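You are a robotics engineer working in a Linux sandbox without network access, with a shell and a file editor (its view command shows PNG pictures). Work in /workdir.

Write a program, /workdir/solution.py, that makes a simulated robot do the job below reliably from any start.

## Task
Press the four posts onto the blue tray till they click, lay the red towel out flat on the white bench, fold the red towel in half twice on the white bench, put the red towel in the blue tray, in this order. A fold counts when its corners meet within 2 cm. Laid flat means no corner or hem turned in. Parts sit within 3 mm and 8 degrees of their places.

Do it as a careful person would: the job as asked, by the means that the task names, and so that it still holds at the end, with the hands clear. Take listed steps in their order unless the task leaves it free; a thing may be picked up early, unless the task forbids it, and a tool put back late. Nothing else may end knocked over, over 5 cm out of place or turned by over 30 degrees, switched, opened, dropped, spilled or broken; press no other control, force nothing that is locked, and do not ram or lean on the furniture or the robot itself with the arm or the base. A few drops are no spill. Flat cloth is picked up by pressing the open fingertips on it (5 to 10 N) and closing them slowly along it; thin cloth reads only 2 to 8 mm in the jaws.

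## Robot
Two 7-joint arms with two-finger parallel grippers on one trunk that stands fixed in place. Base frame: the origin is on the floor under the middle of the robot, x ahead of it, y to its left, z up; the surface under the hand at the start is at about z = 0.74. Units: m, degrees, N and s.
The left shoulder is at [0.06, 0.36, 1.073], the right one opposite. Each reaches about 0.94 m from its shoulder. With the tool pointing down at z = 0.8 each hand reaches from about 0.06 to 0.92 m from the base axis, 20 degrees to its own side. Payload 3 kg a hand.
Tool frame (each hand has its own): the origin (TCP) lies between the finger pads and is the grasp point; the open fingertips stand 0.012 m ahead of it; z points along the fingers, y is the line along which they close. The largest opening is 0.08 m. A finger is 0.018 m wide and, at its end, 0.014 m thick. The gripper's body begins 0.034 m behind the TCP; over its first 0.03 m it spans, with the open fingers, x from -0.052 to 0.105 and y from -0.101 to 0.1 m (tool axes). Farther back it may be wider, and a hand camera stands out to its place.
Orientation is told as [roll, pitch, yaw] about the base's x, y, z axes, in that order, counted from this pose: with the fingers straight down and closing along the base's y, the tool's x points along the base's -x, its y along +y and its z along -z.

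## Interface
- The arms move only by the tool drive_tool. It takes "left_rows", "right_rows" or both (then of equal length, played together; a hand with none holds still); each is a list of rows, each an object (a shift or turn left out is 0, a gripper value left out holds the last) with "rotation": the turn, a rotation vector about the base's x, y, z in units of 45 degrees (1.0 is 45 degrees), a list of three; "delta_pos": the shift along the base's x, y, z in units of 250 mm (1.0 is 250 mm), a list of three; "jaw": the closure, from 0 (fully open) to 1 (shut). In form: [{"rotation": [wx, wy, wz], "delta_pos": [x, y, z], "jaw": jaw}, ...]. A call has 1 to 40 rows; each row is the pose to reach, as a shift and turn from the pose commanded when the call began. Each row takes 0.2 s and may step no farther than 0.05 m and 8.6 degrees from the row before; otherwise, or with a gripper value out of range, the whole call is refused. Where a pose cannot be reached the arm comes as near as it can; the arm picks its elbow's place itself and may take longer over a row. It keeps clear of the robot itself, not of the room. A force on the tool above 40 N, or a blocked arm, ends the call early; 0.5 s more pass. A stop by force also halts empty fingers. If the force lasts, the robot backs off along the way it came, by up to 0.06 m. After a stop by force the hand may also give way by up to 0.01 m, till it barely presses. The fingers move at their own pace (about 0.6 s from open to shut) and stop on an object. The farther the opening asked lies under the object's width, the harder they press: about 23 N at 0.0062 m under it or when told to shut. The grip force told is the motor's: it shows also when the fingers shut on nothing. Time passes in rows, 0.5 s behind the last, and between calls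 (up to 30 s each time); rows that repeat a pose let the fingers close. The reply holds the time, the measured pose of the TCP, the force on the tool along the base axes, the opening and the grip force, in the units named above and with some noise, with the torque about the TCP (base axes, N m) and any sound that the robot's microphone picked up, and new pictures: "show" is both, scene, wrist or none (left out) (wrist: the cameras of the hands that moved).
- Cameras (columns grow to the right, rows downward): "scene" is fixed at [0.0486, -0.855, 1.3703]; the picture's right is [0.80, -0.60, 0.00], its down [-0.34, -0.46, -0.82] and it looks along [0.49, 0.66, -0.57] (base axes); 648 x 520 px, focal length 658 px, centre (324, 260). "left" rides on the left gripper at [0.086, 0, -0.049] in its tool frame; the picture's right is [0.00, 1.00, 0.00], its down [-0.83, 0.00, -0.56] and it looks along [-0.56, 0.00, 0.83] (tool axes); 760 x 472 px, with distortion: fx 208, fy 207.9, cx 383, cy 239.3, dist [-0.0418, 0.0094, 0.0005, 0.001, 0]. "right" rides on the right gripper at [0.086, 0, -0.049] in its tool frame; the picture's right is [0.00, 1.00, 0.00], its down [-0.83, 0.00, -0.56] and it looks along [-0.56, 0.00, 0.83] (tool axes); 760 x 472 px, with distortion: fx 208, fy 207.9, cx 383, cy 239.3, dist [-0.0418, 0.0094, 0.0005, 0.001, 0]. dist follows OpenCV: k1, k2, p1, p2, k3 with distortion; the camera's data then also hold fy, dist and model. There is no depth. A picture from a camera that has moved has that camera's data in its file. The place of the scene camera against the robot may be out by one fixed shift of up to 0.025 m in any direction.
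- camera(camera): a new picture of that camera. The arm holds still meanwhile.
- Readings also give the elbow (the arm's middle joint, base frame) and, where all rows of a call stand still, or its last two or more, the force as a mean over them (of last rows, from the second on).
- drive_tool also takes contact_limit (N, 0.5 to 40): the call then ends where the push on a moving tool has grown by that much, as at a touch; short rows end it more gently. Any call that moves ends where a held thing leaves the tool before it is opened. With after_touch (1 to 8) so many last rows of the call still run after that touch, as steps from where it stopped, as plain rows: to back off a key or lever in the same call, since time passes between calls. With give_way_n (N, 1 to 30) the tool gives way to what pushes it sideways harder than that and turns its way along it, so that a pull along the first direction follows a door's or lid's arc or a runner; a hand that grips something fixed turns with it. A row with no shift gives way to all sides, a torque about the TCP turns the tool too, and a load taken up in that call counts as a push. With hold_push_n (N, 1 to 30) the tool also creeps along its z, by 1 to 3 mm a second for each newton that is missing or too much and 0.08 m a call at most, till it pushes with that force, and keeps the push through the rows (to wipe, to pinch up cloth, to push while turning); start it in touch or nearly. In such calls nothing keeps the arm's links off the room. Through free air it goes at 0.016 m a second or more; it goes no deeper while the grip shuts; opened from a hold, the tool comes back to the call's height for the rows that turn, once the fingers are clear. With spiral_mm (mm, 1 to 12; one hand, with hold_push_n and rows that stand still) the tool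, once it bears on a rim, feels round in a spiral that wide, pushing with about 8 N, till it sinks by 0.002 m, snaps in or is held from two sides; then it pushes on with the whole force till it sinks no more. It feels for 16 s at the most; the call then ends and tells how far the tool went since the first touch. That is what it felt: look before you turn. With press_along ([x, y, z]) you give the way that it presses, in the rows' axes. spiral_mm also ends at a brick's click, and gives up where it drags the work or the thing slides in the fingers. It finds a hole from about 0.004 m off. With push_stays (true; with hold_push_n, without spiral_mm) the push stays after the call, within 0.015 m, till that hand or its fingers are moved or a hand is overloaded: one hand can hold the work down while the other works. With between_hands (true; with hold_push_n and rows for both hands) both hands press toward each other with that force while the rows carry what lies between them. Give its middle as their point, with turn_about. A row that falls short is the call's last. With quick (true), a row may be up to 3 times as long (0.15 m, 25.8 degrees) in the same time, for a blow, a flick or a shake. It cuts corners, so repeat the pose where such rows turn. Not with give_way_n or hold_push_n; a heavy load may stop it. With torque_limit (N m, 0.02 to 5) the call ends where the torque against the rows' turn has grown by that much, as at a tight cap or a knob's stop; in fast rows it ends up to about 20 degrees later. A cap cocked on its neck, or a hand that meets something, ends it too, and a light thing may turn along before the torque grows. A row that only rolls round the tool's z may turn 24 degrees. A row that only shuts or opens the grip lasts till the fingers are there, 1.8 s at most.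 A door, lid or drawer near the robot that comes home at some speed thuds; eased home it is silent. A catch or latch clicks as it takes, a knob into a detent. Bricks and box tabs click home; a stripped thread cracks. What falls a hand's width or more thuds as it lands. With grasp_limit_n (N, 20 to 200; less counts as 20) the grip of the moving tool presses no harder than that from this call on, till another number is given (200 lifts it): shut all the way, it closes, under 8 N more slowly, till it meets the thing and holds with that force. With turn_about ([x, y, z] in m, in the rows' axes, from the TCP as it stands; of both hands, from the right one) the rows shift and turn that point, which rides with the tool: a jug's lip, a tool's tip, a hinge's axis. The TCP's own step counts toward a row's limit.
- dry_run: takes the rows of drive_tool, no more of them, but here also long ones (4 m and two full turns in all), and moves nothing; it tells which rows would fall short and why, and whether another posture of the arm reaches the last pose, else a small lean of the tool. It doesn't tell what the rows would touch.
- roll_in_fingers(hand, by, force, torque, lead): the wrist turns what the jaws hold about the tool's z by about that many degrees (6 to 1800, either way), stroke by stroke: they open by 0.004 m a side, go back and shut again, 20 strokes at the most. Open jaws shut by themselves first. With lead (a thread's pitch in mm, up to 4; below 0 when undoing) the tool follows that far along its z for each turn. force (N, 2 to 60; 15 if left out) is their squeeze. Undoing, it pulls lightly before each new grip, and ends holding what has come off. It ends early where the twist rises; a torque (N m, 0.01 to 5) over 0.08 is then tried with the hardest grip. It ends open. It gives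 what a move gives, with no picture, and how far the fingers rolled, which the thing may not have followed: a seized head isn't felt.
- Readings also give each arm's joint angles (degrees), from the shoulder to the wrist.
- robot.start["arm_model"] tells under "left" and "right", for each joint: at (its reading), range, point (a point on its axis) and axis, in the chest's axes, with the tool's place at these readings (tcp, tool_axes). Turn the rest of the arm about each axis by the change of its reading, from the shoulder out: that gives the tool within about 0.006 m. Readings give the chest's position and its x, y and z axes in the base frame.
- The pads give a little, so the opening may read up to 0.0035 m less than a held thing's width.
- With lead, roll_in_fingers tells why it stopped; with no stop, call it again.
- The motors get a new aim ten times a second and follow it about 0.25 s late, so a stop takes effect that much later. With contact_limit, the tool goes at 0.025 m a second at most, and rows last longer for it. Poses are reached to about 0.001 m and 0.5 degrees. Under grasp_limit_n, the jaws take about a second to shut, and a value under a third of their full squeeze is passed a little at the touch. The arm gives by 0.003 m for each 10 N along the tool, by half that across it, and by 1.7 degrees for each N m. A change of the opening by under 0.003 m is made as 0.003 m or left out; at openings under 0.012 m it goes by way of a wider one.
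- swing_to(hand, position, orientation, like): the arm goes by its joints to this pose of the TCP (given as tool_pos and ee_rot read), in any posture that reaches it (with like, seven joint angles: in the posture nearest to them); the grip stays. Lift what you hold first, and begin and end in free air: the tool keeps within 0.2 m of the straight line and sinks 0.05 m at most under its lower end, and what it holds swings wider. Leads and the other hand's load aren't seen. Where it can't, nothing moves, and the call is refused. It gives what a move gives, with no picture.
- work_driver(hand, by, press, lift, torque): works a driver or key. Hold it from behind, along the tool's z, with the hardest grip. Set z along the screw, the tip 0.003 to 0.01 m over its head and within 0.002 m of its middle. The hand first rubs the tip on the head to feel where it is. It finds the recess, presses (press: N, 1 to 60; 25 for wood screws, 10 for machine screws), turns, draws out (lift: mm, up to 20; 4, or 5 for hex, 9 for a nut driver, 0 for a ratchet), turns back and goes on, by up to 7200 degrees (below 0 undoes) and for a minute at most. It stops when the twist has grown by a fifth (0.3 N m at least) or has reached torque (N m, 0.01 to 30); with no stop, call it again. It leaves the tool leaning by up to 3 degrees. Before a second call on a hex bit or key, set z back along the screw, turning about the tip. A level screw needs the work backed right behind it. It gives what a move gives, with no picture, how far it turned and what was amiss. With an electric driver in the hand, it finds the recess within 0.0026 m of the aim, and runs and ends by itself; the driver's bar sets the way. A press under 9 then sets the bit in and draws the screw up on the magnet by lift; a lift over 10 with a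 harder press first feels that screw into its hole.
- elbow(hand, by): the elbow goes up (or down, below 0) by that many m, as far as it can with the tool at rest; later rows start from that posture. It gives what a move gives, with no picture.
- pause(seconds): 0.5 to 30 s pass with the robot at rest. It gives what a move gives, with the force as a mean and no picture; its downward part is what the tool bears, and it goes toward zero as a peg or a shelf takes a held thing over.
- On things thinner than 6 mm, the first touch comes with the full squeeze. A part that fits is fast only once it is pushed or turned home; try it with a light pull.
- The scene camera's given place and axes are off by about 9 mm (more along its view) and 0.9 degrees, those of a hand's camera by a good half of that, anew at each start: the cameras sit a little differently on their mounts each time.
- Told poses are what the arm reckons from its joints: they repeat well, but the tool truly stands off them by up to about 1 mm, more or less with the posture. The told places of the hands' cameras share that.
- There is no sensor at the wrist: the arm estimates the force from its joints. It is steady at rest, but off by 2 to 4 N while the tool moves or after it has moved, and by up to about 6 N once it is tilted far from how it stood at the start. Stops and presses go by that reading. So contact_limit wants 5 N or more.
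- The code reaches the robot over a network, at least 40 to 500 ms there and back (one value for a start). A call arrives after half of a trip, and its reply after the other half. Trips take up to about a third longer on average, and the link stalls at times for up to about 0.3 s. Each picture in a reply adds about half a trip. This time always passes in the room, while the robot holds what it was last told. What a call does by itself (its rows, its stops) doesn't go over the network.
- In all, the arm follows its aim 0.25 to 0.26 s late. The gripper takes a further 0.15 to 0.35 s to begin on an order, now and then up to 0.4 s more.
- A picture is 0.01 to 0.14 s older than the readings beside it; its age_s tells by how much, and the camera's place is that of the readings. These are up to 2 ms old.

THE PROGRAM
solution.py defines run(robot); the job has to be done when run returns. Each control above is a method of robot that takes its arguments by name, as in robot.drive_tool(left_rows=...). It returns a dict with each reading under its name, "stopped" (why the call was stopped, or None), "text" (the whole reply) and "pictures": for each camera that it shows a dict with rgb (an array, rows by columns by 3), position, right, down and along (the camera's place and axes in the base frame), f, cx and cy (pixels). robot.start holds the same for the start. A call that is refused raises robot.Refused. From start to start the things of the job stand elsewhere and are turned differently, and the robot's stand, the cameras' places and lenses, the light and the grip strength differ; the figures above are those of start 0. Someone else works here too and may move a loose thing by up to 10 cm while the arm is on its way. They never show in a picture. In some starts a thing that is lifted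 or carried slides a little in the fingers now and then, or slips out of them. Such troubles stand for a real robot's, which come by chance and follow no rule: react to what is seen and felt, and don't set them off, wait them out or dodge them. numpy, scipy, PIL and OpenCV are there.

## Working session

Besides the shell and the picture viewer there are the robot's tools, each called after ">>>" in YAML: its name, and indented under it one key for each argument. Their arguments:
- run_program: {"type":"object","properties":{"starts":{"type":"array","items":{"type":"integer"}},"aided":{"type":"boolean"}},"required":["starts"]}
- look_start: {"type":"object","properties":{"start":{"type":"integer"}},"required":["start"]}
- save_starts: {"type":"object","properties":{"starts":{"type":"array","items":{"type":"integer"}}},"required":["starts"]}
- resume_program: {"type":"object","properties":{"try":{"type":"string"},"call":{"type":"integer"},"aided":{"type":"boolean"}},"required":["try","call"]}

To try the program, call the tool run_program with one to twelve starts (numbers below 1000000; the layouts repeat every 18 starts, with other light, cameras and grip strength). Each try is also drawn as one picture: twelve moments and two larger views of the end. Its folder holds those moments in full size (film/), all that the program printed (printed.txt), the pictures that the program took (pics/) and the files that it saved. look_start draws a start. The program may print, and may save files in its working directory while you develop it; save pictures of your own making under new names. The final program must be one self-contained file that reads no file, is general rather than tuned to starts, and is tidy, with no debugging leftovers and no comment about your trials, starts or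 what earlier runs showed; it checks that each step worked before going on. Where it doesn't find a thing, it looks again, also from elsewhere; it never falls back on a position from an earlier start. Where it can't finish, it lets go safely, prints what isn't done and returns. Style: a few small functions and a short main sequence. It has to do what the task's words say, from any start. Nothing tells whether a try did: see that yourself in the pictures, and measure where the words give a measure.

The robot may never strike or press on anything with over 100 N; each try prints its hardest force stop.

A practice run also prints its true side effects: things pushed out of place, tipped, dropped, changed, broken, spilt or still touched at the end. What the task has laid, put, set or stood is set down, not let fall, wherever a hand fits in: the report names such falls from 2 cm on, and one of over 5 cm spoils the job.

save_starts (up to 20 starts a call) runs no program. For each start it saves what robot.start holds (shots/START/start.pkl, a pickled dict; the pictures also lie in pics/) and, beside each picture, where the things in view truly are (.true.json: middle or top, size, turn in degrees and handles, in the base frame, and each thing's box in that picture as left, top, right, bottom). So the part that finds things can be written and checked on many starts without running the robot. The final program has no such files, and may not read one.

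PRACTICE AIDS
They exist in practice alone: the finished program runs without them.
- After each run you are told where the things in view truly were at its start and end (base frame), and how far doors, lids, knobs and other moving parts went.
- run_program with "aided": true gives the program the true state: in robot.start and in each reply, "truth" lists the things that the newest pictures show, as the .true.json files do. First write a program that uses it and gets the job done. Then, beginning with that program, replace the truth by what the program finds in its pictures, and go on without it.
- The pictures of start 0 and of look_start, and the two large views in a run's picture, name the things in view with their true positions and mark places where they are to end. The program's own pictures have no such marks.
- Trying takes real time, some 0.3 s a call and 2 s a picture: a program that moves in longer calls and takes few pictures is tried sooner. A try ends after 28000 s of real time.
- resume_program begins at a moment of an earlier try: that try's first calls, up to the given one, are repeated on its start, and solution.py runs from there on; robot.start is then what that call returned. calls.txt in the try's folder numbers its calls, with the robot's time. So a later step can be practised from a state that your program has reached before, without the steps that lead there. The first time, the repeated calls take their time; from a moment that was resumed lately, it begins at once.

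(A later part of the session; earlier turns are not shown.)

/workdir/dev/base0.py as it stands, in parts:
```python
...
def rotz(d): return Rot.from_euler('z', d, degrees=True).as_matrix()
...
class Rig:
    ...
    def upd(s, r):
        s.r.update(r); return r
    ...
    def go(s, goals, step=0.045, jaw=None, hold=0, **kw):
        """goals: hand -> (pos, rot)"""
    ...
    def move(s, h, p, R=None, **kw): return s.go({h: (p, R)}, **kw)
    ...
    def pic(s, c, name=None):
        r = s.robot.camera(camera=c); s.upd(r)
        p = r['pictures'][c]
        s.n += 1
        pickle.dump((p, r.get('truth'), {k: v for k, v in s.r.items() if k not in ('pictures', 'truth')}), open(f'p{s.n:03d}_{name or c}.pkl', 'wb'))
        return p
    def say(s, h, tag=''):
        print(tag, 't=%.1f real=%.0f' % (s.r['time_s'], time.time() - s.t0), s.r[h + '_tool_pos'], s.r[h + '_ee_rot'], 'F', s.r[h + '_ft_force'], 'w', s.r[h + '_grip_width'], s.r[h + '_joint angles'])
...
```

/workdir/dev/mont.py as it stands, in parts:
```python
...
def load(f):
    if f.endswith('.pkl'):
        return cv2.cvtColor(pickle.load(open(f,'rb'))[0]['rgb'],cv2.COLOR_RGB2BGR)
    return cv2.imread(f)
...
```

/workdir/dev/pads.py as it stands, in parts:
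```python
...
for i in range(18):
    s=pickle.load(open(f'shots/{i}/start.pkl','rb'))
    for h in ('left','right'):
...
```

View /workdir/v/a.png

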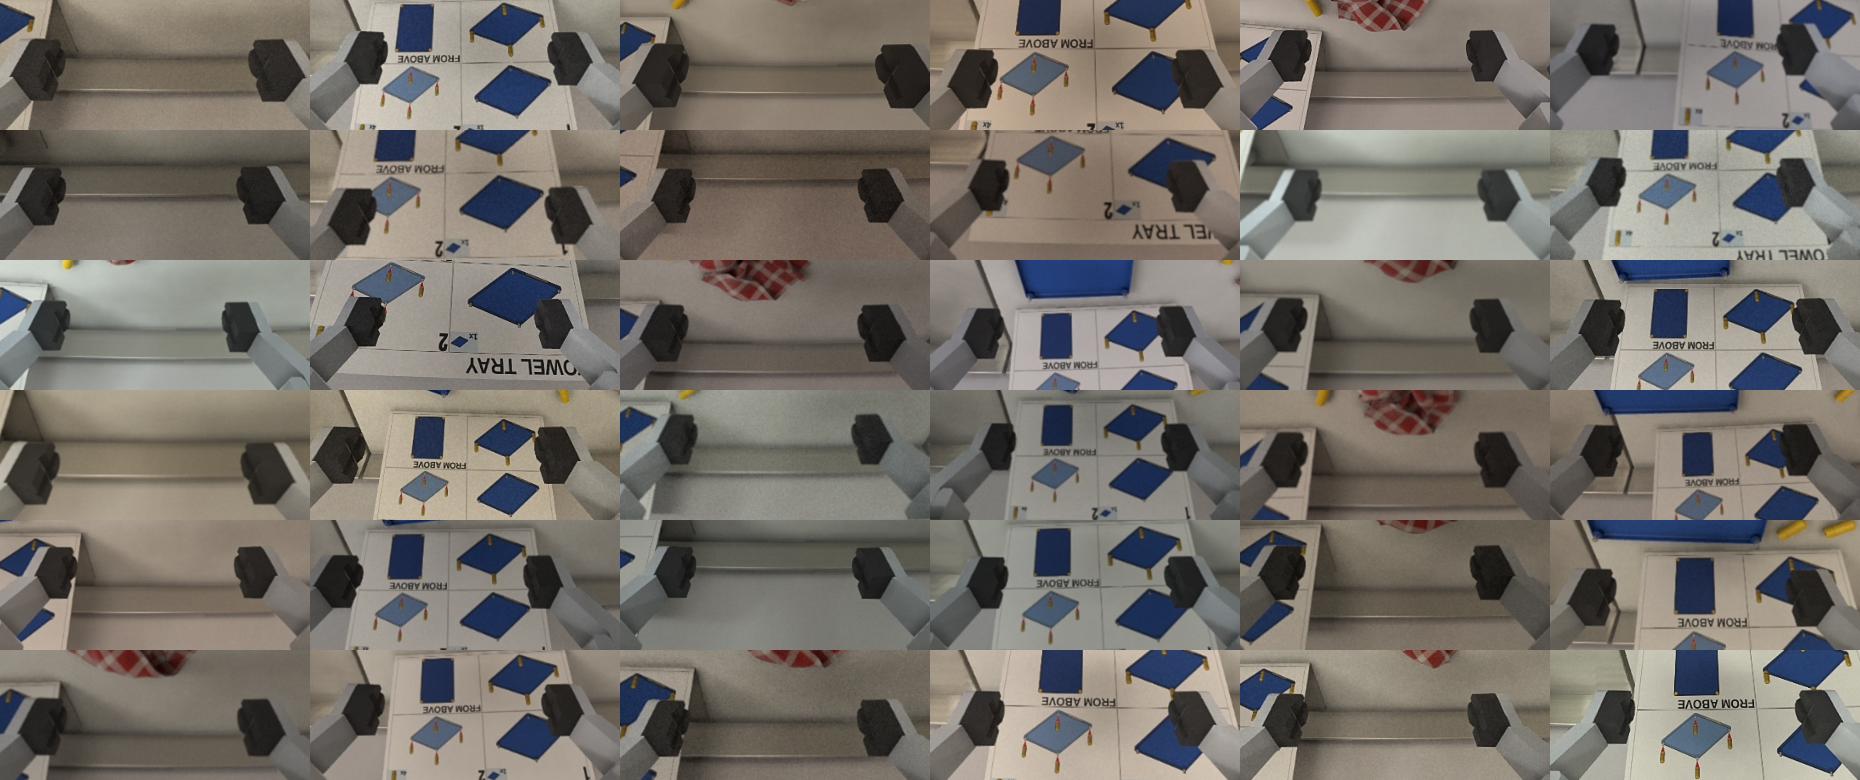

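```bash
cd /workdir; cat > dev/kin.py <<'EOF'
import numpy as np, cv2
from scipy.spatial.transform import Rotation as Rot
TABLE=0.74
DOWN = np.diag([-1.0, 1.0, -1.0])
def turn(axis, d): return Rot.from_euler(axis, d, degrees=True).as_matrix()
def down(yaw=0, tilt=0): return turn('z', yaw) @ turn('y', tilt) @ DOWN
HAND = np.array([(0, y, z, r) for y in (-.078, -.04, 0, .04, .078) for z, r in ((-.056, .023), (-.082, .031))]
                + [(-.04, 0, -.067, .017), (-.04, 0, -.088, .017), (.095, 0, -.069, .019), (.06, 0, -.085, .012),
                   (0, .05, -.13, .042), (0, -.05, -.13, .042), (0, 0, -.15, .05), (0, 0, -.2, .053), (0, 0, -.25, .053)])
class Chain:
    def __init__(s, m, chest):
        s.at = np.array(m['at']); s.low, s.high = np.array(m['range']).T
        s.point = np.array(m['point']) + chest; s.axis = np.array(m['axis'])
        s.axis /= np.linalg.norm(s.axis, axis=1)[:, None]
        s.tcp = np.array(m['tcp']) + chest; s.axes = np.array(m['tool_axes']).T
    def forward(s, q):
        R, t = np.tile(np.eye(3), (len(q), 1, 1)), np.zeros((len(q), 3))
        points, axes = [], []
        for i in range(7):
            points.append(R @ s.point[i] + t); axes.append(R @ s.axis[i])
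            R = R @ Rot.from_rotvec(np.outer(q[:, i] - s.at[i], s.axis[i]), degrees=True).as_matrix()
            t = points[-1] - R @ s.point[i]
        return R @ s.tcp + t, R @ s.axes, np.stack(points, 1), np.stack(axes, 1)
    def solve(s, p, R, q, steps=30):
        q = q.copy()
        for _ in range(steps):
            tcp, axes, P, A = s.forward(q)
            e = np.hstack([p - tcp, .25 * Rot.from_matrix(R @ axes.transpose(0, 2, 1)).as_rotvec()])
            J = np.concatenate([np.cross(A, tcp[:, None] - P), .25 * A], 2)
            d = np.degrees(J @ np.linalg.solve(J.transpose(0, 2, 1) @ J + 4e-4 * np.eye(6), e[..., None]))[..., 0]
            q = np.clip(q + d / np.maximum(1, np.abs(d).max(1) / 25)[:, None], s.low + 8, s.high - 8)
            q[:, 3] = np.maximum(q[:, 3], 42)
        return q, np.linalg.norm(e, axis=1) < .002
    def spheres(s, q):
        tcp, axes, P, A = s.forward(q)
        hand = tcp[:, None] + HAND[:, :3] @ axes.transpose(0, 2, 1)
        w, e = P[:, 5], P[:, 3]
        arm = np.stack([w, w + .07 * A[:, 5], w - .07 * A[:, 5], .7 * w + .3 * e, .35 * w + .65 * e, e], 1)
        return np.concatenate([hand, arm], 1), np.r_[HAND[:, 3], .07, .06, .06, .09, .08, .1]
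EOF
cat > dev/feas.py <<'EOF'
import sys,pickle,json,time; sys.path.insert(0,'dev')
from kin import *
def truth(i):
    out=[];seen=set()
    for c in ['scene','left','right']:
        for t in json.load(open(f'shots/{i}/pics/000_{c}.true.json'))['things']:
            k=(t['name'],str(t.get('centre',t.get('top'))))
            if k not in seen: seen.add(k); out.append(t)
    return out
def leaf_d(P,L):
    if L is None: return 1+0*P[...,0]
    a=np.radians(L['yaw']+90); f=np.array([np.cos(a),np.sin(a),0]); l=np.array([-f[1],f[0],0])
    d=P-np.array([*L['centre'][:2],.74]); x=d@f+.097; y=d@l; z=d[...,2]
    return np.maximum.reduce([z*.588-x*.809,np.abs(y)-.21,z-.265])
def best(ch,p,Rs,L,tray,side):
    seeds=np.array([[side*a,20,side*-b,110,side*c,45,0] for a,b,c in [(20,0,0),(50,30,-60),(-10,-30,60),(60,50,0),(-30,-50,0)]],float)
    seeds=np.array([np.r_[s[:6],j] for s in seeds for j in (-150,-45,60)])
    q=np.tile(seeds,(len(Rs),1)); R=np.repeat(Rs,len(seeds),0)
    q,ok=ch.solve(p,R,q)
    S,r=ch.spheres(q)
    d=np.minimum(S[...,2]-.74,leaf_d(S,L))-r
    hand=d[:,:14].min(1); arm=d[:,14:].min(1)
    sc=np.where(ok&(hand>.004)&(np.abs(q[:,2])<70),arm,-1).reshape(len(Rs),-1)
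    return sc.max(1),q.reshape(len(Rs),-1,7)[np.arange(len(Rs)),sc.argmax(1)]
for i in range(18):
    s=pickle.load(open(f'shots/{i}/start.pkl','rb')); T=truth(i)
    ch={h:Chain(s['arm_model'][h],np.array(s['chest position'])) for h in ('left','right')}
    tr=[t for t in T if t['name']=='blue tray'][0]; L=([t for t in T if t['name']=='leaflet']+[None])[0]
    yaws=np.arange(-180,180,20)
    line=f'{i:2d} pins '
    t0=time.time()
    for sx,sy in ((1,1),(1,-1),(-1,1),(-1,-1)):
        p=np.array(tr['centre'])+turn('z',tr['yaw'])@[sx*.112,sy*.152,0]; p[2]=.792
        for tilt in (63,-42):
            sc,q=best(ch['right'],p,np.array([down(y,tilt) for y in yaws]),L,tr,1)
            line+=f'{(sc>.025).sum():2d} '
        line+='| '
    line+=' posts '
    for t in T:
        if t['name']!='yellow post': continue
        p=np.array(t['centre']); p[2]=.757
        for h in ('right','left'):
            sc,q=best(ch[h],p,np.array([down(t['yaw']+a,b) for a,b in ((0,-27),(180,48),(180,-27),(0,48))]),L,tr,1)
            line+=''.join('AB'[k%2] if v>.025 else '.' for k,v in enumerate(sc))+' '
        line+='| '
    print(line,round(time.time()-t0,1))
EOF
python3 dev/feas.py
```

```text
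 0 pins  7 11 | 16 16 |  9 13 | 13 12 |  posts ABAB ABAB | ABAB ABAB | ABAB A.AB | A.AB ABAB |  0.5
 1 pins 16 18 |  6  7 | 17 18 |  6  9 |  posts ABA. ABAB | .... ..AB | ABAB ABA. | ABAB ABAB |  0.5
 2 pins 16 18 |  6  8 | 17 17 | 10 12 |  posts .... A.AB | ABAB AB.. | ..AB A.A. | A.AB ABAB |  0.5
 3 pins 14 13 | 10 13 | 14 14 |  7  9 |  posts ABAB ABAB | ABAB ABAB | ABA. ABA. | ABAB ABAB |  0.6
 4 pins 17 18 | 17 18 | 10 13 |  7 10 |  posts ABAB ABA. | AB.. ABAB | ABAB ABAB | ABAB ABA. |  0.5
 5 pins 17 17 | 10 13 | 11  8 | 12 18 |  posts ABAB ABAB | ABAB ABAB | ABAB ABA. | ABAB A.A. |  0.5
 6 pins 15 16 | 16 18 | 15 18 |  7 10 |  posts AB.. ABA. | ABAB ABA. | ABAB ABAB | A.A. ABAB |  0.5
 7 pins  6  7 | 17 18 |  6  7 | 17 18 |  posts ..AB ABA. | ..AB ..AB | ABAB A.AB | ABAB ABA. |  0.5
 8 pins  7  8 | 17 17 |  7  9 | 16 18 |  posts ABAB A.A. | ABAB ABAB | A.AB ..AB | ABA. ABAB |  0.5
 9 pins 15 16 | 17 17 | 16 18 | 12 18 |  posts AB.. AB.. | ABAB ..AB | ABAB A.AB | ABAB ABAB |  0.5
10 pins 10 13 | 17 17 |  8 10 | 17 18 |  posts .... ..AB | ABA. AB.. | ABAB ABAB | ABAB AB.. |  0.5
11 pins 16 18 | 17 18 |  8 10 |  8 10 |  posts ABAB ABAB | AB.. AB.. | ...B ..AB | ABAB ABA. |  0.5
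12 pins 16 17 |  7 11 | 17 17 |  6  8 |  posts ..AB ABAB | ABAB ABAB | AB.. AB.. | ABAB ABAB |  0.5
13 pins 14 18 | 12 10 |  6  9 | 16 17 |  posts ABAB ABAB | ABAB ABA. | ABAB ABA. | ABAB ABAB |  0.5
14 pins  7  9 |  8 11 | 17 18 | 16 18 |  posts ..AB ..AB | ABAB ABAB | A.AB ..AB | ABA. ABAB |  0.5
15 pins 17 17 | 12 18 | 17 18 |  8 11 |  posts A.AB A.AB | ABAB A.AB | ABAB ABAB | ABAB ABAB |  0.5
16 pins 17 18 | 17 16 |  9 12 | 14 18 |  posts ABAB ABAB | ABAB A.A. | .... AB.. | AB.. AB.. |  0.5
17 pins 11 18 | 14 15 |  9 13 | 17 17 |  posts A.AB ABAB | ABAB ABAB | ABA. ABAB | ABAB ABAB |  0.5
```

```bash
cd /workdir; cat dev/base0.py <(sed -n '/^TABLE/,$p' dev/kin.py | grep -v '^def down\|^DOWN') - > solution.py <<'EOF'
SEEDS=np.array([[a,20,-b,110,c,45,j] for a,b,c in [(20,0,0),(50,30,-60),(-10,-30,60),(60,50,0),(-30,-50,0)] for j in (-150,-45,60)],float)
def plan(g,h,p,Rs):
    ch=Chain(g.robot.start['arm_model'][h],np.array(g.robot.start['chest position']))
    q0=np.array(g.r[h+'_joint angles'])
    seeds=np.vstack([q0,SEEDS])
    q,ok=ch.solve(np.array(p),np.repeat(np.array(Rs),len(seeds),0),np.tile(seeds,(len(Rs),1)))
    S,r=ch.spheres(q); d=(S[...,2]-.74-r)[:,14:].min(1)
    cost=np.abs(q-q0).max(1)+np.abs(q[:,2])+1000*~ok+2000*np.maximum(0,.05-d)
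    k=cost.argmin(); print('plan',h,np.round(p,3),k//len(seeds),ok[k],q[k].round(),d[k].round(3))
    return Rs[k//len(seeds)],q[k],ok[k]
def swing(g,h,p,Rs):
    R,q,ok=plan(g,h,p,Rs)
    if not ok: return None
    try:
        r=g.upd(g.robot.swing_to(hand=h,position=list(map(float,p)),orientation=list(map(float,Rot.from_matrix(R@DOWN.T).as_euler('xyz',degrees=True))),like=list(map(float,q))))
    except g.robot.Refused as e:
        print('REFUSED',e); return None
    g.say(h,'swung'); print(r['stopped'],r['text'].split('\n')[-1])
    return R
def run(robot):
    g = Rig(robot)
    T = robot.start['truth']
    posts=np.array([t['centre'] for t in T if t['name']=='yellow post']); c=posts.mean(0)
    tray=[t for t in T if t['name']=='blue tray'][0]
    g.go({'left':([0.42,c[1]+0.4,1.05],down(0,15)),'right':([0.42,c[1]-0.25,1.05],down(0,15))}); g.pic('left'); g.pic('right')
    for h,sg in (('left',1),('right',-1)):
        for yaw,tilt,z in ((-60,10,.92),(60,10,.92),(0,30,1.0)):
            R=down(yaw,tilt); p=np.array([min(c[0],.62),c[1],z])+rotz(yaw)@[0.03,0,0]
            if swing(g,h,p,[R]) is not None: g.pic(h,'cal'+h)
        if h=='left': swing(g,h,[0.42,c[1]+0.4,1.05],[down(0,15)])
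    h='right'
    for sx,sy in ((1,1),(1,-1),(-1,1),(-1,-1)):
        p=np.array(tray['centre'])+rotz(tray['yaw'])@[sx*.112,sy*.152,0]
        if p[0]>tray['centre'][0]: continue
        p[2]=.9
        R=swing(g,h,p,[down(y,63) for y in range(-180,180,20)])
        if R is None: continue
        f=R[:,2]*[1,1,0]; f/=np.linalg.norm(f)
        p[2]=.83
        g.move(h,p-.03*f,R); g.say(h); g.pic(h,'pin')
        g.move(h,p-.03*f+[0,0,.08],R)
EOF
```

```text
(no output)
```

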